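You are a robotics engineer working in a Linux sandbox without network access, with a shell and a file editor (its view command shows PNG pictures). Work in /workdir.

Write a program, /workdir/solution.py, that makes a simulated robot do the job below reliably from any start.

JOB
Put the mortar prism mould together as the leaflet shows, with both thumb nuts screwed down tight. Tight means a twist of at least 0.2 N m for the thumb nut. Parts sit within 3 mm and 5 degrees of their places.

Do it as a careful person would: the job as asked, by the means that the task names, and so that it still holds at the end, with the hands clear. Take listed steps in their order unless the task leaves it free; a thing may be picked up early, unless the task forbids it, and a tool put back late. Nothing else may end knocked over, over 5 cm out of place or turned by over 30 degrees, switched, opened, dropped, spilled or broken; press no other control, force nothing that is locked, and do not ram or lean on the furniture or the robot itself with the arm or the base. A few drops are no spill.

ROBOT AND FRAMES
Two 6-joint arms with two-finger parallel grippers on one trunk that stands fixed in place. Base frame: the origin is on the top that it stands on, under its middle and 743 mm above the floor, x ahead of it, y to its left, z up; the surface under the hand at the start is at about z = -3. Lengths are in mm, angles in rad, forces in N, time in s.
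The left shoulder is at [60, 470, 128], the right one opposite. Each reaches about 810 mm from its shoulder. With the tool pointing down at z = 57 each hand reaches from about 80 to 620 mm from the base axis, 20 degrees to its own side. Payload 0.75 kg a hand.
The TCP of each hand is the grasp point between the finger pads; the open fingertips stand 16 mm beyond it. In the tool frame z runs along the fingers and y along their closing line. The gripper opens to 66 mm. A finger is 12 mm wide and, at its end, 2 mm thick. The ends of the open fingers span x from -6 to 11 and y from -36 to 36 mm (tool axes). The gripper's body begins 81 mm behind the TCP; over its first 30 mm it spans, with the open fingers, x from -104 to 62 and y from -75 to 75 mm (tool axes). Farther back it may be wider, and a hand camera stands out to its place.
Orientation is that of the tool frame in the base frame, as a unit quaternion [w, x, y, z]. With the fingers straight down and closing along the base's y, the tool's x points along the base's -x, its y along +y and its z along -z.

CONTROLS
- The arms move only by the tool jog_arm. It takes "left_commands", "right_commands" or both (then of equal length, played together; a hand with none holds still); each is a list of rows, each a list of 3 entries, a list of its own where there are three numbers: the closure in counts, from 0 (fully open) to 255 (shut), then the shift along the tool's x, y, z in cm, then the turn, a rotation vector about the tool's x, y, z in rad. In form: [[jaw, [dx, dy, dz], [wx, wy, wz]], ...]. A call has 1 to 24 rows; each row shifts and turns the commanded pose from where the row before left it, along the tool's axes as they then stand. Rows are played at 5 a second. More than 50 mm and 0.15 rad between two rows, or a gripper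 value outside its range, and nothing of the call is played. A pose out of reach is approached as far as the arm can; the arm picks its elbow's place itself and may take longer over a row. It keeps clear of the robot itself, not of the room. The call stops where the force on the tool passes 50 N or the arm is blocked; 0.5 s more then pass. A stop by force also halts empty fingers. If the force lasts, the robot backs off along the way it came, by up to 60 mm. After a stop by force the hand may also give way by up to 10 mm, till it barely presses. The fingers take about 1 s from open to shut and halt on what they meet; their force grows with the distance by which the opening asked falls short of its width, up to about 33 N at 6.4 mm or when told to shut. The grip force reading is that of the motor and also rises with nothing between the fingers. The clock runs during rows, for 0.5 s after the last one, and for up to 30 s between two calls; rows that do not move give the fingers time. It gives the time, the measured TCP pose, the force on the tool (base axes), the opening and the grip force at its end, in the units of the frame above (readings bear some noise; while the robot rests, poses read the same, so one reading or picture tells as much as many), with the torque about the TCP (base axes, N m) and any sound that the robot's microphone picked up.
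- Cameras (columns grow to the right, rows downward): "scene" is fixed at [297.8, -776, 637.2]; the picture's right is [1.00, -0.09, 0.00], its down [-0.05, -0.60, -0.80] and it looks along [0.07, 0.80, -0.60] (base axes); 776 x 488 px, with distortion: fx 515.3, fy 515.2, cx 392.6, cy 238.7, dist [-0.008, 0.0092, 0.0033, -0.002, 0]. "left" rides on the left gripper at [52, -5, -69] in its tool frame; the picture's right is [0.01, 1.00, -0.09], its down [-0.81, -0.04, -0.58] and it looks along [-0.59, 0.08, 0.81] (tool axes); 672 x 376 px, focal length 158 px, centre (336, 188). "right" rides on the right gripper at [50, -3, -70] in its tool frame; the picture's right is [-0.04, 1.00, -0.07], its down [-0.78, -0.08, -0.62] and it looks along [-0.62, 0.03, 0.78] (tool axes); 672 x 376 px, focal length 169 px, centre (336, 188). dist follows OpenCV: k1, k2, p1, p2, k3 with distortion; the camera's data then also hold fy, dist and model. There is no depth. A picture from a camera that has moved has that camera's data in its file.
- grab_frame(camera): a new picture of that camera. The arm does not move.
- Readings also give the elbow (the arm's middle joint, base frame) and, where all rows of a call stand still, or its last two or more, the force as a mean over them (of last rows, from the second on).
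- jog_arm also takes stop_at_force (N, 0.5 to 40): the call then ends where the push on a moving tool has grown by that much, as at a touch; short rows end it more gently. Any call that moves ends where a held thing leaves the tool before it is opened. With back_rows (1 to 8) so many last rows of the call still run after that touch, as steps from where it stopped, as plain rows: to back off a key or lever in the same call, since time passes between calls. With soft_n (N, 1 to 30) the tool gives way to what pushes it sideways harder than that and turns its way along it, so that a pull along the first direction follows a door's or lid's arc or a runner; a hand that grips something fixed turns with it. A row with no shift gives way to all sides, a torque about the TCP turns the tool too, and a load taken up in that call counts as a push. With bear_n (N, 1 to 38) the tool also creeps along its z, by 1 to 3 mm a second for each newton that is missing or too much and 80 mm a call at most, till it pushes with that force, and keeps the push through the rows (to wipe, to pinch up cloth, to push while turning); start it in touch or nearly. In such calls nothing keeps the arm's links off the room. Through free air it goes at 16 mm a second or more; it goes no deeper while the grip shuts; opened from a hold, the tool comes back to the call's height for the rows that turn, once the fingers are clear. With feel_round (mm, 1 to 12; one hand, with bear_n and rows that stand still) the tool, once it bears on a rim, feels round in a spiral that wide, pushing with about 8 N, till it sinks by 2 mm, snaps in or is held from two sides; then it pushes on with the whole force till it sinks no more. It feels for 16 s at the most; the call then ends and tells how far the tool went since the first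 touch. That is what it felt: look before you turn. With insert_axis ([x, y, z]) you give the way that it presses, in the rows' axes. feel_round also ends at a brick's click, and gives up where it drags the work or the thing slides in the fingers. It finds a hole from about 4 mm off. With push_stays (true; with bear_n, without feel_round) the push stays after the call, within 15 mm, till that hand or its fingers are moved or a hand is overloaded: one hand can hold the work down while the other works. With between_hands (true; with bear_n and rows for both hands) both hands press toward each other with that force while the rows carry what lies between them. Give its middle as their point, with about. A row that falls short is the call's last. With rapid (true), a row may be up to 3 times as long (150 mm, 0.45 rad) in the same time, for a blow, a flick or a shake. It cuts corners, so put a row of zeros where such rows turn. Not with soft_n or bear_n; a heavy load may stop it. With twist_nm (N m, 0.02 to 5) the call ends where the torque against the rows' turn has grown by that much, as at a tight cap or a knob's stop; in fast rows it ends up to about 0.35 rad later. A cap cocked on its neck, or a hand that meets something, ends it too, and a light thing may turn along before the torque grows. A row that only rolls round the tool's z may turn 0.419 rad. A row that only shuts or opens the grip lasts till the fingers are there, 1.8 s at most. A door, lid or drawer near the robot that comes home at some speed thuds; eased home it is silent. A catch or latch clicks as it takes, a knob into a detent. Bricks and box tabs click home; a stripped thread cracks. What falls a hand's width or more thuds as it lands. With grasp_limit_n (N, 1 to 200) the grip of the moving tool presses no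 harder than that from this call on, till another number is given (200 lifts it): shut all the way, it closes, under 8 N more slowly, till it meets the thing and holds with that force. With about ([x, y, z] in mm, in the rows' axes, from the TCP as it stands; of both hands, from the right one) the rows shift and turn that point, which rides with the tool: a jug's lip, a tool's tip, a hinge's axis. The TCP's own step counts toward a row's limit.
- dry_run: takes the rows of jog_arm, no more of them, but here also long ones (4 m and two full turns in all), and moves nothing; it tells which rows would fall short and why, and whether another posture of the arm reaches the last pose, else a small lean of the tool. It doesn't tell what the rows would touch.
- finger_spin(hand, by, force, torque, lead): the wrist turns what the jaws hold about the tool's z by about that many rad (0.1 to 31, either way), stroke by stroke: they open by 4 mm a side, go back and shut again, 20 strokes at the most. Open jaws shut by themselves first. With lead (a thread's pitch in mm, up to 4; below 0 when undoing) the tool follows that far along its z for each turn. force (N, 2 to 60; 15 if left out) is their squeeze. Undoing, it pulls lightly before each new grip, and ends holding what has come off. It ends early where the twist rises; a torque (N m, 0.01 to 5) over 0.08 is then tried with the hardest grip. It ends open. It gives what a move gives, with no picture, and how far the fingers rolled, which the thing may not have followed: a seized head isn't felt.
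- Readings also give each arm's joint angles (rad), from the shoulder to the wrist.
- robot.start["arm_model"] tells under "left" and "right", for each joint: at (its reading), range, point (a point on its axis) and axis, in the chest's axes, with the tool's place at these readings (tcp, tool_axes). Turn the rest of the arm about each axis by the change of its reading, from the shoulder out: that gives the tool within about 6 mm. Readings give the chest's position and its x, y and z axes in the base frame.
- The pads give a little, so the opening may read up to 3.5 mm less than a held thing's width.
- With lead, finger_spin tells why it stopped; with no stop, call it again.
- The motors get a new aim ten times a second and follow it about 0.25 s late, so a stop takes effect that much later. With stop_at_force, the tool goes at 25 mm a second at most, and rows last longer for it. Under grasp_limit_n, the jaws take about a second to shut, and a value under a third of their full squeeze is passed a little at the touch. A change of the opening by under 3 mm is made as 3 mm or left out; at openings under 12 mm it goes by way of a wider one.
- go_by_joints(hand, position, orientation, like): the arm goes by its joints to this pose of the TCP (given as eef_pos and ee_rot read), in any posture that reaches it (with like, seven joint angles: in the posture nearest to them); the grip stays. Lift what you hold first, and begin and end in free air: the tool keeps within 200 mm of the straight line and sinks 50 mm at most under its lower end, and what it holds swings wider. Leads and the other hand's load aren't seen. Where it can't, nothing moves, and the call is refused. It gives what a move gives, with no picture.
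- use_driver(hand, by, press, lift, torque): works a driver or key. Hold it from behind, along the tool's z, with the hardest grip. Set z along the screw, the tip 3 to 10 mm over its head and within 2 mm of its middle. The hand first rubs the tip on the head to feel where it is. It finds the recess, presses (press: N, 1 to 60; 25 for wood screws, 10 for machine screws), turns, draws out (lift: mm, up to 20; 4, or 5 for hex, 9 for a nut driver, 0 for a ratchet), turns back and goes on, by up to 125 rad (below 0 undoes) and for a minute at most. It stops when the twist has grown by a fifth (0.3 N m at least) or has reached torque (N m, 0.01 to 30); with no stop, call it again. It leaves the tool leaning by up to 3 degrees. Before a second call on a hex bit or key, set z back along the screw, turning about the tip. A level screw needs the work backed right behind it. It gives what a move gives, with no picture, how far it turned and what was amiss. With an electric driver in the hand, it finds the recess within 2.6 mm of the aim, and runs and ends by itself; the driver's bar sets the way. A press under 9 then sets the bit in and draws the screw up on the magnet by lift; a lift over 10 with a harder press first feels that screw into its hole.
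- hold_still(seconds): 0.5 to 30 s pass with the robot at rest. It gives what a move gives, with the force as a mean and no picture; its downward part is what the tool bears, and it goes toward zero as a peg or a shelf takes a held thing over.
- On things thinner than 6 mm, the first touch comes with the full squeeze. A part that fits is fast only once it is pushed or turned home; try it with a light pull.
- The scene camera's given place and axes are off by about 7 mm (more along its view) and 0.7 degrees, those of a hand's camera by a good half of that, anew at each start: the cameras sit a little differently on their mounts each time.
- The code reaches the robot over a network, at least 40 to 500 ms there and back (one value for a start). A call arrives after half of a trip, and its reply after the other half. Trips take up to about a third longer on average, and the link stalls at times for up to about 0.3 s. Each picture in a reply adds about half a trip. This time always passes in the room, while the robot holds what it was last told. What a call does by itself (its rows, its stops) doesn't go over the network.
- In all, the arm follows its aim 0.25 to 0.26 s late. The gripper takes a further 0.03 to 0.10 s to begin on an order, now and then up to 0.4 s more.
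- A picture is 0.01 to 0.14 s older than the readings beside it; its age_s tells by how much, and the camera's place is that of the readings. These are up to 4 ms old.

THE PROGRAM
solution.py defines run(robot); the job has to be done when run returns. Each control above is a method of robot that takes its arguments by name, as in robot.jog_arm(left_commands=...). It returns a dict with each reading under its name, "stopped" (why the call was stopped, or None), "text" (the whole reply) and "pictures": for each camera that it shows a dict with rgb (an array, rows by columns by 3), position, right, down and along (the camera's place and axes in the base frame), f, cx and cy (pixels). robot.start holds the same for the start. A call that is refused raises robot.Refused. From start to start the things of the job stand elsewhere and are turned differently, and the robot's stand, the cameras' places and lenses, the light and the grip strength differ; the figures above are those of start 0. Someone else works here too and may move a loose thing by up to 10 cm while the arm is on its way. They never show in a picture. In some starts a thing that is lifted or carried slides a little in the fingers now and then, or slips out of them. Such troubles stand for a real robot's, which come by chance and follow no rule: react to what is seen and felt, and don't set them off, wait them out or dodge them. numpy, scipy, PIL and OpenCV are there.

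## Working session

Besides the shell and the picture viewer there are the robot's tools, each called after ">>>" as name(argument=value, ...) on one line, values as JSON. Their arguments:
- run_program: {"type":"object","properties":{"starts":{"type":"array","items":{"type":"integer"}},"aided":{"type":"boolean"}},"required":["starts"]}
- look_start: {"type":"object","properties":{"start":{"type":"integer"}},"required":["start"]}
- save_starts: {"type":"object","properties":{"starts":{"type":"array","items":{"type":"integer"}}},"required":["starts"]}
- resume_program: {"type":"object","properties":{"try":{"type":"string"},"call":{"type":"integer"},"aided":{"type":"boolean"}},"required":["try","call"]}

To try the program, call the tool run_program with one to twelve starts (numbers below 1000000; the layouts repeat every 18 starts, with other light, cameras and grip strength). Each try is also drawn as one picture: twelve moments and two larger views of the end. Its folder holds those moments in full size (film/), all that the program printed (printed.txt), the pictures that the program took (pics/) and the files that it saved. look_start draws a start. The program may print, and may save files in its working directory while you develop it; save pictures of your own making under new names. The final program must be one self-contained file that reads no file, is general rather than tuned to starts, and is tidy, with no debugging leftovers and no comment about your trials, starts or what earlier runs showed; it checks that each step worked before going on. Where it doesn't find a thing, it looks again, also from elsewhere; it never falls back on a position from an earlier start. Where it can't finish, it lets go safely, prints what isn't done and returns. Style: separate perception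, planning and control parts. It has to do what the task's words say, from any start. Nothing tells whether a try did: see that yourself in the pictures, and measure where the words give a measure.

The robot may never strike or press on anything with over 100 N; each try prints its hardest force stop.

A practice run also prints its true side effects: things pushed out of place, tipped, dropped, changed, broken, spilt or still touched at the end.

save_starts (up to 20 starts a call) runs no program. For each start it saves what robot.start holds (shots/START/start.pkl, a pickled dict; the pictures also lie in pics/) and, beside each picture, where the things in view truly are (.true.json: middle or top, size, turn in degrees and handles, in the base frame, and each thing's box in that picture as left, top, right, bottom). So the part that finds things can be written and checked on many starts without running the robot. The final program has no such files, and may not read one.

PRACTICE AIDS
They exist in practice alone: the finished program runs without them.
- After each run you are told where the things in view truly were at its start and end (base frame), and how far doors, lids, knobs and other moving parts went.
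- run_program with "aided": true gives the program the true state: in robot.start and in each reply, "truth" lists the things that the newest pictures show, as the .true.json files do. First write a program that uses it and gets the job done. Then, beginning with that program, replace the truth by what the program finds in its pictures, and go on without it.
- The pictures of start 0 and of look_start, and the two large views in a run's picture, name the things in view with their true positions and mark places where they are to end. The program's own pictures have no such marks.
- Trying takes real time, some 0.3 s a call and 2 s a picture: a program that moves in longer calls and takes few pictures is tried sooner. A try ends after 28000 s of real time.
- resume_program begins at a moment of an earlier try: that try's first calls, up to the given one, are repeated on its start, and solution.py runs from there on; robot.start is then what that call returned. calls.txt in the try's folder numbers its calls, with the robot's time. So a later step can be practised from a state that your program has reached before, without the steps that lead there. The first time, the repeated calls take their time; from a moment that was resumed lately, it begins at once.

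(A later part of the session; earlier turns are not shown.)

```bash
cd /workdir/dev; wc -l src/*.py; cat src/70_job.py
```

```text
    99 src/00_head.py
   241 src/10_shapes.py
   236 src/20_model.py
   304 src/30_view.py
   122 src/35_search.py
   377 src/40_scene.py
   308 src/50_plan.py
   257 src/60_control.py
   478 src/70_job.py
  2422 total
# ======================================================================================
# The job
# ======================================================================================

MOST_TROUBLES = 25
FRESH_LOOK = 8                                         # after so many troubles, the whole bench is looked over anew
MOST_MISSES = 3                                        # before a part is set down and taken anew
HOME = {PLATE: 3.2, DIVIDER: 7.0, NUT: NUT_RISE}       # a part that rests less high over its seat is in it
TIGHT = 0.26                                           # N m beyond the wrist's friction


def is_tight(torques):
    """The readings scatter: it takes two that are high enough, or one that is well so."""
    return sum(int(torque > TIGHT) + int(torque > 1.3 * TIGHT) for torque in torques) > 1


class Job:
    def __init__(self, robot):
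        self.robot = robot  # DEV
        self.arms = {side: Arm(robot, side) for side in ("left", "right")}
        self.scene = Scene()
        self.planner = Planner(self.scene, {side: arm.model for side, arm in self.arms.items()})
        self.arm = self.arms["left"]         # the one at work
        self.move = None                     # by which it holds its load
        self.misses = 0                      # how often that load didn't go in
        self.finger_sightings = []

    # ---- getting about

    def travel(self, arm, joints):
        others = [self.scene.hand(other.tool(), other.opening()) for other in self.arms.values() if other is not arm]
        for posture in self.planner.path(arm.model, arm.joints(), joints, arm.opening(), arm.load, others):
            arm.swing(posture)
            say('       swung', arm.side, posture, fmt(six(arm.tool())))  # DEV

    def park(self, arm):
        joints = arm.model.solve(shift(290, math.copysign(540, arm.model.shoulder[1]), 210) @ down())
        if joint_distance(arm.joints(), joints) > 40:
            self.travel(arm, joints)

    def use(self, side):
        """Get the other arm out of the way of this one."""
        for arm in self.arms.values():
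            if arm.side != side:
                self.park(arm)
        self.arm = self.arms[side]
        return self.arm

    def over(self, tool):
        return before(tool, self.planner.headroom(self.arm.model, tool))

    def go_to(self, tool):
        self.arm.model.forget_drift()
        self.travel(self.arm, self.arm.model.joints_for(tool))

    def rise(self, carefully):
        top = self.over(self.arm.tool())
        self.arm.lift(carefully)
        self.arm.slide(top)

    # ---- looking

    def picture_of(self, target, height, yaw, aside=0.0):
        """A picture of a place by the arm at work, in a list that is empty if it can't get there."""
        joints = self.planner.viewpoint(self.arm.model, np.array(target, float), height, yaw, aside)
        if joints is None:
            return []
        if not self.arm.load:
            self.arm.choose_opening(FULL_OPENING)
        self.travel(self.arm, joints)
        return [self.arm.picture()]

    def views_of(self, target, height, yaws):
        """Look at a place with the arm that holds something, or else the nearer one."""
        if not self.arm.load and abs(target[1]) > 40:
            self.use("left" if target[1] > 0 else "right")
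        return [self.arm.view_of(picture) for yaw in yaws for picture in self.picture_of(target, height, yaw, 70)]

    def survey(self, variation):
        """Look over the whole bench with both hands; find the arms' errors and all things."""
        scene, pictures = self.scene, defaultdict(list)
        for (side, sign), (x, y, height, yaw) in itertools.product((("left", 1), ("right", -1)), SURVEY):
            pictures[self.use(side)] += self.picture_of((x, sign * y, 0), height + 30 * abs(variation), sign * yaw + variation / 2)
        self.finger_sightings = self.finger_sightings or [fit_mount(arm.model, pictures[arm], arm.opening()) for arm in pictures]
        views = [arm.view_of(picture) for arm in pictures for picture in pictures[arm]]
        for arm in self.arms.values():
            if arm.load:
                self.use(arm.side)
        scene.establish(views, self.finger_sightings)
        self.hunt(views, np.mean([part.middle() for part in scene.parts if not part.held] or [(300, 0, 0)], 0))

    def hunt(self, views, about):
        """Look for missing parts from ever more places, till all are found."""
        scene, places = self.scene, []
        for radius in (200, 300, 450, 800):
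            if not scene.missing() or scene.base not in scene.parts:
                return
            for yaws in ((-1.5, 0.1), (0.8, -0.8), (-0.1, 1.5)):
                places.append(scene.least_seen(views, about, places))
                views += self.views_of(places[-1], 210, yaws)
            self.search(views, about, radius)
        if scene.missing():
            scene.forget()
            raise Trouble("a part isn't to be found")

    def search(self, views, about, radius):
        scene = self.scene
        scene.review(views)
        if scene.base in scene.parts and scene.missing():
            scene.search(views, (PLATE, DIVIDER), False)
            for names in ((PLATE, DIVIDER), (NUT,)):
                scene.search(views, names, True, partial(near_on_bench, about, radius))
            scene.review(views)
        for view in views[-4:]: note('around', view, scene)  # DEV

    def look_around(self, about, height=225):
        """Bring what is known up to date round a place."""
        about = np.r_[about[:2], 10]
        views = self.views_of(about, height, (-2.3, -0.8, 0.4, 1.9))
        self.search(views, about, 220)
        self.hunt(views, about)

    def see_load(self):
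        """Look how the load lies in the hand now."""
        view, part = self.arm.look(), self.arm.load
        was = part.pose()  # DEV
        if part.name == DIVIDER and self.move.kind != EDGEWISE:
            self.misses += 2 * (abs(self.scene.follow_end(view, part, False)) > 6)
            self.scene.refit([view], part)
        else:
            self.scene.follow_slide(view, part)
        note('load', view, self.scene, '%.2f' % agreement([view], part, self.scene.parts), fmt(difference(part.pose(), was)), self.arm.opening())  # DEV
        return view

    def take_bearings(self, views):
        """Find how the hand stands to the mould."""
        base = self.scene.base
        base.place(base.parent, base.local(), PLAY[BASE])
        mark = self.scene.refit(views, base)
        note('bearings', views[-1], self.scene, '%.2f' % mark, fmt(base.error.value), fmt(self.arm.model.drift.value))  # DEV
        if mark < 0.3:
            raise Trouble("the base isn't where it was")

    # ---- handling

    def reach(self, move):
        """Bring the open fingers round a part, looking at it on the way."""
        arm, part, views = self.arms[move.side], move.part, []
        self.arm, self.move = arm, move
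        arm.choose_opening(approach_opening(part, move.kind))
        start = self.over(part.pose() @ move.grasp)
        self.go_to(self.planner.outlook(arm.model, start, part) if part.name == DIVIDER and not is_rolled(start) else start)
        for height, across, within in ((34, 3.0, 4.0), (0, 0.9, 1.5)):
            views.append(arm.look())
            if part.fitted:
                self.take_bearings(views)
            mark = self.scene.refit(views, part)
            note('pick', views[-1], self.scene, '%.2f' % mark, fmt(part.error.value), fmt(arm.model.drift.value))  # DEV
            if mark < SEEN:
                raise Trouble(f"the {part.name} isn't where it was")
            if height and part.name != NUT:
                self.scene.refit_lengthwise(views, part)
            goal = before(part.pose() @ move.grasp, height)
            if is_rolled(goal) or (height and norm((goal - arm.tool())[:2, 3]) > 12):
                arm.slide(goal, 5.0)
            if arm.settle(goal, across=across, within=within) > 7:
                raise Trouble(f"the fingers don't get down to the {part.name}")

    def grip(self, part):
        self.arm.set_opening(0)
        if not self.has_hold(part):
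            raise Trouble(f"the fingers missed the {part.name}")

    def has_hold(self, part):
        return abs(self.arm.opening() - grip_width(part, self.move.kind)) < 3.7

    def take(self, move):
        part = move.part
        self.reach(move)
        self.grip(part)
        say('   closed', self.arm.opening(), grip_width(part, move.kind), fmt(difference(part.pose() @ move.grasp, self.arm.tool())))  # DEV
        offset = difference(inverse(self.arm.tool()) @ part.pose() @ move.grasp, np.eye(4))
        self.arm.load, self.misses = part, 0
        part.place(self.arm.model, twist(offset * (1, 0, 1, 0, 1, 0)) @ inverse(move.grasp), IN_HAND)

    def pick(self, move):
        arm = self.use(move.side)
        move.part.tries += 1
        self.take(move)
        move.part.tries = 0
        arm.drag(self.planner.drawn_in(arm.model, arm.tool(), move.part))
        self.rise(16 if move.part.name == DIVIDER else 8)
        self.see_load()

    def draw_out(self, part):
        """A part that the fingers can't get round is drawn into the open under their tips, and then looked for."""
        self.scene.parts.remove(part)
        side, tool, way = self.planner.way_out(part)
        say('DRAW OUT', part.name, self.robot.n, side, tool[:3, 3], way[:3, 3])  # DEV
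        arm = self.use(side)
        arm.choose_opening(3)
        self.go_to(self.over(tool))
        arm.settle(shift(z=-10) @ tool, across=2.0)
        arm.slide(way @ arm.tool(), 5.0)
        self.rise(6)
        self.look_around(arm.tool()[:3, 3])

    def hand_over(self):
        """A part that was picked up lying goes to the other hand, which can stand it up."""
        giver, part, held, bench = self.arm, self.arm.load, self.move, self.scene.bench
        self.misses += 1
        joints, move = self.planner.meeting(giver.model, part)
        say('MEET', self.robot.n, joints, fmt(six(giver.model.tool(joints))), move.kind, move.grasp[:3, 3])  # DEV
        self.travel(giver, joints)
        self.see_load()
        in_hand = part.pose()
        part.place(bench, inverse(bench.pose()) @ giver.tool() @ in_hand, LOOSE)
        try:
            self.take(move)
        except Trouble:
            part.place(giver.model, in_hand, IN_HAND)
            self.arm, self.move = giver, held
            self.withdraw(self.arms[move.side])
            raise
        self.misses = MOST_MISSES
        self.withdraw(giver)
        self.see_load()

    def withdraw(self, arm):
        """Take a hand away from the part that the other one holds."""
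        arm.load = None
        arm.set_opening(arm.opening() + 8)
        arm.slide(arm.tool() @ shift(z=-LOW_HOVER), 6.0)
        self.park(arm)

    def lower(self, place):
        """Tells whether the load came to rest in the place. Each miss casts doubt on its height in the fingers."""
        home = HOME[self.arm.load.name] * self.scene.size if place.entry else max(10.0, 4.0 * self.misses)
        return self.arm.insert(place_pose(place), self.arm.load.pose(), place.entry, home) < home

    def lower_into_grooves(self, place):
        """An end that catches tips the divider in the fingers. That isn't felt, so the camera looks for it."""
        arm, part = self.arm, self.arm.load
        for depth in (4, 10, math.inf):
            left = arm.insert(place_pose(place), part.pose(), place.entry, HOME[DIVIDER], depth, guided=depth > 10)
            if left < HOME[DIVIDER]:
                return True
            if drop := self.scene.follow_end(arm.look(), part, True):
                part.place(arm.model, part.pose() @ shift(math.copysign(1.7, drop * part.pose()[0, 0])), SIDEWAYS)
            if drop or left > place.entry - depth:
                return False

    def put(self, place):
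        """Lower the load into a place, and keep hold of it."""
        arm, part = self.arm, self.arm.load
        self.go_to(self.over(place_pose(place) @ inverse(part.pose())))
        for heights in ((22, 8), (8,), (8,)):
            views = []
            for height in heights:
                arm.settle(shift(z=place.entry + height) @ place_pose(place), part.pose(), across=2.0, within=0.3 * height)
                views.append(self.see_load())
                if place.parent is self.scene.base:
                    self.take_bearings(views)
            if self.lower_into_grooves(place) if part.name == DIVIDER and place.entry else self.lower(place):
                say('   inserted %.1f' % arm.miss(place_pose(place), part.pose())[0])  # DEV
                return
            say('   not inserted %.1f' % arm.miss(place_pose(place), part.pose())[0])  # DEV
            arm.lift(place_pose(place)[2, 3] + place.entry + 6 - carry(arm.tool(), part.outline())[:, 2].min(), part.pose())
            self.misses += 1
            if self.misses >= MOST_MISSES or not place.entry:
                break
        raise Trouble(f"the {part.name} doesn't go into its place")

    def release(self, place):
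        """Count the load as standing in a place from now on."""
        part, self.arm.load = self.arm.load, None
        height = (self.arm.tool() @ part.pose() - place_pose(place))[2, 3] * (part.name == NUT and place.entry > 0)
        part.place(place.parent, shift(z=height) @ place.local, FLAT)
        self.scene.register(part)

    def let_go(self, part):
        """Open the fingers, rise, and see that the part stays where it is."""
        scene, seat = self.scene, part.seat
        self.arm.set_opening(approach_opening(part, self.move.kind))
        self.rise(6)
        view = self.arm.look()
        if part.fitted:
            self.take_bearings([view])
        mark = agreement([view], part, scene.parts) if part.fitted else scene.refit([view], part)
        say('   left %.2f' % mark, fmt(part.error.value), truth_of(self, part))  # DEV
        scene.register(part)
        if mark < SEEN or part.seat != seat:
            raise Trouble(f"the {part.name} didn't stay where it was put")

    def turn_nut(self, start, end, stride, friction):
        """One stroke. It ends where the nut holds against it, and then gives the torques of the last strides."""
        torques = []
        for angle in np.linspace(start, end, 1 + math.ceil((end - start) / stride))[1:]:
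            torque = self.arm.roll(angle) - friction
            say('     turn %.1f torque %.2f' % (angle, torque), self.arm.reading[self.arm.side + '_eef_pos'], self.arm.reading[self.arm.side + '_ft_force'], self.arm.opening())  # DEV
            torques = (torques + [torque]) * bool(torque > TIGHT / 2)
            if len(torques) > 2 or is_tight(torques):
                break
        return torques

    def screw(self, nut):
        """Turn the nut between the fingers down its stud, stroke by stroke, till it is tight.

        Near the end the strides are short, since pads that slip for long walk off the head.
        """
        arm, seat = self.arm, seats(self.scene.base, NUT)[nut.seat]
        attitude, start, end = self.planner.stroke(arm.model, nut)
        rubbing = 0.5 * math.sin(lean(attitude))           # N m with which leaning pads rub on the head
        say('   stroke', start, end, 'tilt %.1f' % (180 - lean(attitude) / DEG))  # DEV
        over_wall = carry(self.scene.base.matrix(), (0, 0, WALL_HEIGHT))[2] + 15.5
        frictions, unseen, stalls = [], math.inf, 0
        for turned in np.arange(0, 12 * 2 * math.pi, end - start):
            arm.set_opening(approach_opening(nut) - 5)
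            if (sag := over_wall - arm.tool()[2, 3]) > 0:
                arm.lift(sag)
            frictions.append(arm.roll(start))
            if unseen > 4:
                self.take_bearings([arm.look()])
                unseen = 0.0
                say('     height %.1f' % height_over(nut, seat), truth_of(self, nut))  # DEV
            height = np.clip(height_over(nut, seat), 0, 8)
            head = carry(place_pose(seat), (0, 0, height + nut.size * (NUT_TOP + HEAD_BOTTOM) / 2))
            arm.settle(shift(*head) @ attitude, shift(z=9 - 0.7 * height), across=0.7)
            self.grip(nut)
            if turned < 10:
                arm.bear_down()
            say('     over wall %.1f' % (arm.tool()[2, 3] - over_wall))  # DEV
            torques = self.turn_nut(start, end, 3.0 if height > 3.5 and turned < 20 else 0.25, np.median(frictions) + rubbing)
            unseen, stalls = unseen + end - start, (stalls + 1) * bool(torques)
            if height < 4 and (is_tight(torques) or stalls > 4):
                nut.tight = True
                return
            if stalls > 4:
                break
        raise Trouble("the thumb nut doesn't get tight")

    # ---- the order of the work

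    def first_move(self, part, goals):
        """The cheapest way to begin with a part, if need be by standing it up: its cost and moves.

        One that lies on the bench waits for those that stand, since they may be in the fingers' way.
        """
        planner, place = self.planner, resting_place(part)
        holds = planner.holds(part, place)
        if part.name != NUT and not holds:
            cost, moves = planner.easiest(part, place, EDGEWISE)
            return cost + 5 * MOVE_COST * (self.scene.ground(part) is self.scene.bench), moves
        return planner.route(part, holds, goals) if goals else planner.easiest(part, place)

    def fetch(self, name):
        """Pick up that loose part of this name which has the easiest way to a seat, or else what blocks the seats."""
        scene = self.scene
        routes = [self.first_move(part, scene.free_seats(name)) for part in scene.loose(name)]
        if not any(moves for _, moves in routes):
            routes += [self.first_move(part, []) for other in KIT for part in scene.loose(other)
                       if scene.base.distance(part.outline()).min() < 3]
        _, moves = min(routes, key=lambda route: route[0])
        part = moves[0].part if moves else scene.loose(name)[0]
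        say('ROUTE', name, self.robot.n, part.middle(), [(m.side, m.kind, place_pose(m.place)[:3, 3].round()) for m in moves])  # DEV
        if moves and part.tries < MOST_MISSES:
            self.pick(moves[0])
        else:
            self.draw_out(part)

    def deliver(self, direct=True):
        """Take the load to its seat or to a stop on the way there; failing that, set it aside."""
        planner, (side, kind, part, grasp, origin) = self.planner, self.move
        slip, holds = part.pose() @ grasp, {(side, kind): (0.0, grasp)}
        direct = (direct and part.name == self.undone()[0] and self.misses < MOST_MISSES
                  and norm(slip[:3, 3]) < 18 and norm(rotation_vector(slip)) < 15 * DEG)
        moves = (planner.route(part, holds, self.scene.free_seats(part.name), direct)[1]
                 or planner.route(part, holds, planner.rests(part, 40))[1])
        if not moves and kind != EDGEWISE:
            raise Trouble(f"there is no place for the {part.name}")
        place = moves[0].place if moves else origin
        say('DELIVER', part.name, self.robot.n, [(m.side, m.kind, place_pose(m.place)[:3, 3].round()) for m in moves])  # DEV
        self.put(place)
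        self.release(place)
        if part.name == NUT and part.fitted:
            self.screw(part)
        self.let_go(part)

    def tighten(self, nut):
        _, moves = self.planner.easiest(nut, Place(nut.parent, nut.local(), STUD_TOP))
        if not moves:
            raise Trouble("no hand can reach the thumb nut")
        self.use(moves[0].side)
        self.reach(moves[0])
        self.screw(nut)
        self.let_go(nut)

    def slack_nuts(self):
        return [nut for nut in self.scene.named(NUT) if nut.fitted and not nut.tight]

    def undone(self):
        """The parts that aren't yet as the leaflet shows, in its order."""
        return [name for name, count in KIT.items()
                for _ in range(count - sum(part.fitted and (part.tight or name != NUT) for part in self.scene.named(name)))]

    def step(self):
        if self.arm.load and self.move.kind == EDGEWISE and self.misses < MOST_MISSES:
            self.hand_over()
        elif self.arm.load:
            self.deliver()
        elif self.undone()[0] == NUT and self.slack_nuts():
            self.tighten(self.slack_nuts()[0])
        else:
            self.fetch(self.undone()[0])

    def back_off(self, keep_load):
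        """After trouble, get the hand clear; a load that isn't kept is set down right there. Gives that place."""
        arm, place = self.arm, self.arm.tool()[:3, 3]
        load, arm.load = arm.load, None
        self.scene.parts = [part for part in self.scene.parts if part is not load]
        arm.play([arm.joints() + arm.idle_lead] * 5)
        if load and self.has_hold(load) and keep_load:
            arm.load = load
            self.scene.parts.append(load)
        elif load and self.has_hold(load):
            arm.model.strength -= 0.5 * (arm.model.burden(arm.joints(), load.weight) > -0.5)
            height = carry(arm.tool(), load.outline())[:, 2].min() - self.scene.bench.height.value[0]
            arm.settle(shift(z=-height) @ arm.tool(), across=5.0)
        if not arm.load and arm.jaw == SHUT and arm.opening() > 3:
            arm.set_opening(arm.opening() + 12)
        if place[2] < 110:
            self.rise(6)
        return place

    def work(self):
        """Go on step by step, and look again after each trouble. Tells whether the job is done."""
        troubles, in_a_row = 0, 0
        for _ in range(200):
            try:
                if in_a_row and self.scene.base in self.scene.parts:
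                    self.look_around(self.back_off(in_a_row < 2))
                    if troubles % FRESH_LOOK == 0:
                        self.scene.forget()
                in_a_row = 0
                save(self, 'step')  # DEV
                if self.scene.base not in self.scene.parts:
                    self.survey(math.sin(2.0 * troubles))
                    report(self)  # DEV
                elif self.undone():
                    self.step()
                else:
                    self.look_around(self.scene.base.middle(), 250)
                    if not self.undone():
                        return True
            except Trouble as trouble:
                print(f"Trouble: {trouble}.")
                say('TROUBLE', self.robot.n, trouble); report(self)  # DEV
                troubles, in_a_row = troubles + 1, in_a_row + 1
                self.planner.variation = troubles
                if troubles > MOST_TROUBLES:
                    break
        return False

    def stand_back(self):
        """Set down what is still held, and take both hands away."""
        steps = [partial(self.back_off, True), partial(self.deliver, False)] * bool(self.arm.load) + [partial(self.back_off, False)]
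        for step in steps + [partial(self.park, arm) for arm in self.arms.values()]:
            try:
                step()
            except Trouble as trouble:
                print(f"Trouble: {trouble}.")


def run(robot):
    job = Job(robot)
    done = job.work()
    job.stand_back()
    print("The mould is put together." if done else "Not done: " + ", ".join(job.undone() or ["the last check"]) + ".")
```

```bash
cd /workdir/dev; cat src/60_control.py
```

```text
# ======================================================================================
# Control
# ======================================================================================

STIFFNESS = np.array([150, 150, 125, 60, 80, 60])      # N m per rad, about
FRICTION = np.array([0, 1.8, 1.4, 0, 0.2, 0])          # N m, about
MOST_LEAD = np.array([0.085, 0.11, 0.11, 0.2, 0.15, 0.2])
MOST_WAIST_PUSH = 0.03                                 # more lead than that would shove the base
SHUT = 255


class Arm:
    """Moves one arm.

    Its joints are soft and stick, so their aims lead the readings by an amount that is found by
    feedback. Waist, shoulder and elbow stick most; the wrist makes up for their sideways error.
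    """

    def __init__(self, robot, side):
        self.robot, self.side = robot, side
        self.model = ArmModel(robot.start, side)
        self.reading = robot.start
        self.aim = self.joints()
        self.wrist_lead = np.zeros(3)
        self.idle_lead = np.zeros(6)         # at which the joints are slack hereabouts
        self.following = np.full(3, 0.5)     # the share of its last steps that each big joint made
        self.jaw = 0
        self.load = None                     # the part in the hand

    def joints(self):
        return self.model.read(self.reading)

    def tool(self):
        return self.model.tool(self.joints())

    def opening(self):
        return self.reading[self.side + "_gripper_width"]

    def weight(self):
        return self.load.weight if self.load else 0.0

    def friction(self):
        """About what the joints' friction adds to the force reading on the way down, in N."""
        return FRICTION @ np.abs(np.linalg.solve(self.model.jacobian(self.joints(), self.tool()[:3, 3]), (0, 0, 1000, 0, 0, 0)))

    def pressing(self):
        """About how hard the hand and its load bear on what is under them, in N."""
        return self.reading[self.side + "_ft_force"][2] + self.weight() - self.friction()

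    def pulling(self):
        return -self.pressing() - 2 * self.friction()

    def picture(self):
        return self.robot.grab_frame(camera=self.side)["pictures"][self.side]

    def view_of(self, picture):
        """The view of a picture from a place of its own."""
        self.model.forget_drift(0.5)
        return View(self.model, picture, self.opening())

    def look(self):
        return View(self.model, self.picture(), self.opening())

    def play(self, aims):
        """Send the aim through these postures, one row each, or more rows where they lie far apart."""
        rows = []
        for aim in aims:
            for count in itertools.count(1):
                poses = [self.model.reckoned(joints) for joints in np.linspace(self.aim, aim, count + 1)]
                steps = [inverse(a) @ b for a, b in zip(poses, poses[1:])]
                if all(norm(s[:3, 3]) < 45 and norm(rotation_vector(s)) < 0.145 for s in steps):
                    break
            rows += [[self.jaw, (s[:3, 3] / 10).tolist(), rotation_vector(s).tolist()] for s in steps]
            self.aim = np.array(aim)
        for first in range(0, len(rows), 24):
            self.send(rows[first:first + 24])
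        if (np.abs(self.aim - self.joints() - self.sag_lead(self.aim)) > MOST_LEAD).any():
            self.give_in()

    def send(self, rows):
        self.reading = self.robot.jog_arm(**{self.side + "_commands": rows})
        if self.reading["stopped"]:
            self.aim, self.idle_lead = self.joints(), np.zeros(6)
            raise Trouble(f"the {self.side} arm was {self.reading['stopped']}")
        if "out of reach" in self.reading["text"]:
            self.give_in()
        if self.load and self.opening() < 2:
            raise Trouble(f"the {self.load.name} slipped out of the {self.side} hand")

    def give_in(self):
        """Put the aim where the arm is. Rows can't be trusted with that, since they only shift the aim."""
        self.aim, self.idle_lead = self.joints(), np.zeros(6)
        tool = self.model.reckoned(self.aim)
        orientation = np.roll(Rotation.from_matrix(tool[:3, :3]).as_quat(), 1)
        with contextlib.suppress(self.robot.Refused):
            self.reading = self.robot.go_by_joints(hand=self.side, position=tool[:3, 3].tolist(), orientation=orientation.tolist(),
                                                   like=list(self.reading[self.side + "_joint angles"]))
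            say('   gave in', ((self.aim - self.joints()) * 1e3).round())  # DEV
        raise Trouble(f"the {self.side} arm doesn't follow its aim")

    def roll(self, angle):
        """Turn the wrist alone to this angle. Gives the torque against it at the end, friction included."""
        step = angle - self.aim[5]
        count = math.ceil(abs(step) / 0.4 + 1e-9)
        self.aim[5] = angle
        self.send([[self.jaw, [0, 0, 0], [0, 0, step / count]]] * count)
        return -np.sign(step) * self.tool()[:3, 2] @ self.reading[self.side + "_moment"]

    def choose_opening(self, opening):
        """The fingers go there during the next move."""
        self.jaw = round(SHUT * (1 - min(opening, FULL_OPENING) / FULL_OPENING))

    def set_opening(self, opening):
        """Move the fingers. An arm that holds or touches something is relaxed first, so that it doesn't spring aside."""
        if self.jaw == SHUT or self.pressing() > 0:
            self.play([np.r_[(self.joints() + self.idle_lead)[:5], self.aim[5]]])
            self.wrist_lead = self.idle_lead[3:].copy()
        self.choose_opening(opening)
        self.play([self.aim] * 2)

    def sag_lead(self, joints):
        """The lead with which the joints bear the load."""
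        lever = self.model.jacobian(joints, self.model.reckoned(joints)[:3, 3])[2]
        return lever / 1000 * self.weight() / STIFFNESS

    def swing(self, joints):
        """Go to a posture by the joints' shortest way."""
        end = joints + self.sag_lead(joints)
        count = math.ceil(joint_distance(self.aim, end) / (28 if self.load else 40))
        share = (1 - np.cos(np.linspace(0, math.pi, count + 3)[1:])) / 2
        self.play(self.aim + share[:, None] * (end - self.aim))
        self.learn_idle_lead(1.0)
        self.wrist_lead = (self.sag_lead(joints) + 0.7 * self.idle_lead)[3:]
        self.following[:] = 0.5

    def learn_idle_lead(self, share):
        """In free air, the leads lie round the idle ones; those of shoulder and elbow scatter widely."""
        lead = (self.aim - self.joints() - self.sag_lead(self.aim)) * (1, 0.4, 0.4, 1, 1, 1)
        self.idle_lead += share * (lead - self.idle_lead)

    def slide(self, goal, pace=12.0):
        """Take the tool to a pose along a straight line, at about that many mm a row."""
        start, lead = self.tool(), self.aim - self.joints()
        count = math.ceil(max(norm(difference(goal, start) * (1, 1, 1, 300, 300, 100)), 1) / pace)
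        self.play([self.model.joints_for(between(start, goal, (k + 1) / count)) + lead for k in range(count)])

    def nudge(self, miss, point, rise=0.0, stir=0.0, steady=False):
        """One step of feedback that makes up for the miss at a point, and goes up or down by the rise.

        With stir, the wrist also takes the point round a circle that wide and twists a little.
        A steady step leaves waist and elbow alone, since they move by jerks.
        """
        before = self.joints()
        effect = self.model.jacobian(np.maximum(before, (-4, -4, 0.25, -4, 0.2, -4)), point)
        sideways = effect[[0, 1, 5]]
        correction, travel = np.linalg.solve(effect, np.c_[miss, (0, 0, rise, 0, 0, 0)]).T[:, :3]
        slack = np.array([0.003, 0.002, 0.003])
        step = travel + 0.7 * (correction - correction.clip(-slack, slack))
        if steady:
            step = np.array([0, rise / effect[2, 1], 0])
        step *= 0.04 / max(0.04, abs(step[2]))
        step += (1 - self.following) * step.clip((-0.002, -0.004, -0.002), (0.002, 0.004, 0.002))
        wound = self.aim[0] - before[0] - self.idle_lead[0]
        step[0] = np.clip(wound + step[0], -MOST_WAIST_PUSH, MOST_WAIST_PUSH) - wound
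        expected = self.following * step
        wrist = before[3:] + np.linalg.solve(sideways[:, 3:], miss[[0, 1, 5]] - sideways[:, :3] @ expected)
        aim = np.r_[self.aim[:3] + step, wrist + self.wrist_lead]
        angle = np.arange(14 if stir else 0) * math.pi / 5
        circle = stir * np.array([np.cos(angle), np.sin(angle), 0.012 * np.sin(1.5 * angle)])
        self.play([aim + np.r_[0, 0, 0, turns] for turns in np.linalg.solve(sideways[:, 3:], circle).T] + [aim])
        after = self.joints()
        self.wrist_lead = (self.wrist_lead + (0.8, 0.45, 0.9) * (wrist - after[3:])).clip(-0.05, 0.05)
        made = ((after - before)[:3] * step + 1e-6 * self.following) / (step ** 2 + 1e-6)
        self.following += 0.6 * (made.clip(0, 1) - self.following)
        say('       nudge', fmt(miss), 'rise %.1f stir %.1f' % (rise, stir), 'z %.1f' % self.tool()[2, 3], 'press %.1f' % self.pressing(), self.following.round(1), ((self.aim - after) * 1e3).round())  # DEV

    def miss(self, goal, frame):
        """For a frame that rides with the tool: its height over its goal, its other miss, and its place."""
        now = self.tool() @ frame
        miss = difference(goal, now)
        return -miss[2], miss * (1, 1, 0, 1, 1, 1), now[:3, 3]

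    def settle(self, goal, frame=np.eye(4), across=0.8, within=1.5):
        """Nudge till the frame lies at its goal, or rests on something. Gives the height left."""
        behind, (_, miss, point) = 0.0, self.miss(goal, frame)
        if norm(miss[3:5]) > 3 * DEG:
            self.slide(pose(goal[:3, :3], point) @ inverse(frame), 6.0)
        for _ in range(22):
            height, miss, point = self.miss(goal, frame)
            touching = self.pressing() > 4
            there = abs(height) < within or (height > 0 and behind > 6 and touching)
            if there and (np.abs(miss) < (1 + 1.5 * touching) * pose_spread(across, 1, 1.5 * DEG, across * DEG)).all():
                break
            if height > -within and self.pressing() > 12:
                break
            rise = 0.0 if there else float(np.clip(-0.65 * height, -14, 14))
            self.nudge(miss, point, rise)
            self.learn_idle_lead(0.25)
            behind = max(0.0, 0.8 * behind - rise - (height - self.miss(goal, frame)[0]))
        return self.miss(goal, frame)[0]

    def drag(self, goal):
        """Take most of a standing load's weight and slide it along the bench."""
        if norm((goal - self.tool())[:2, 3]) > 1:
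            for _ in range(3):
                self.nudge(np.zeros(6), self.tool()[:3, 3], 5.0, steady=True)
            self.slide(goal, 6.0)

    def lift(self, rise, frame=np.eye(4)):
        """Go straight up out of a seat, without dragging on it while the joints take the load."""
        goal = shift(z=rise) @ self.tool() @ frame
        self.following[:] = 0
        for _ in range(25):
            height, miss, point = self.miss(goal, frame)
            if height > 0:
                return
            if self.pulling() > 15:
                break
            self.nudge(miss, point, 5.0)
        raise Trouble(f"the {self.side} hand doesn't come up")

    def insert(self, seat, frame, entry, home, depth=math.inf, guided=False):
        """Lower a frame into its seat, till it rests less than the home height over it. Gives the height left.

        It waits to be in line before the height of the entry, stirs gently where it hangs, and goes
        no further than the depth below the entry. Where it is guided, it lets the seat lead it.
        """
        behind, stirs, waits = 0.0, 0, 0
        for _ in range(80):
            height, miss, point = self.miss(seat, frame)
            resting = behind > 4 and self.pressing() > 0.5 * self.weight() + 2
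            if (resting and height < home) or stirs > 8 or height < entry - depth:
                break
            off = norm(miss[:2]) + 50 * abs(miss[5])
            step, stir = (min(8.0, max(2.0, 0.5 * (height - entry - 3))) if height > entry - 3 else 3.5), 0.0
            if entry and entry < height < entry + 2 + 2 * off and off > 0.8 + 0.06 * waits and not resting:
                step, waits = 0.0, waits + 1
            elif resting:
                stirs += 1
                step, stir = 1.0 * (self.pressing() < self.weight() + 5), 0.9 + 0.25 * stirs
            steady = entry - 4 < height < entry + 6 and entry > 0 and off < 4
            if height < entry - 4:
                miss[:2] -= miss[:2].clip(-0.5, 0.5)
            say('     ins h %.1f behind %.1f' % (height, behind))  # DEV
            self.nudge(miss * (0, 0, 0, 1, 1, 0) if guided else miss, point, -step, stir, steady)
            sunk = height - self.miss(seat, frame)[0]
            behind = max(0.0, 0.9 * behind + step - sunk) if not stir else 5.0 * (sunk < 1)
            stirs *= sunk < 2.5
        return self.miss(seat, frame)[0]

    def bear_down(self):
        """Press lightly on what the fingers hold."""
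        for _ in range(4):
            if self.pressing() < 1:
                self.nudge(np.zeros(6), self.tool()[:3, 3], -2.0)
```

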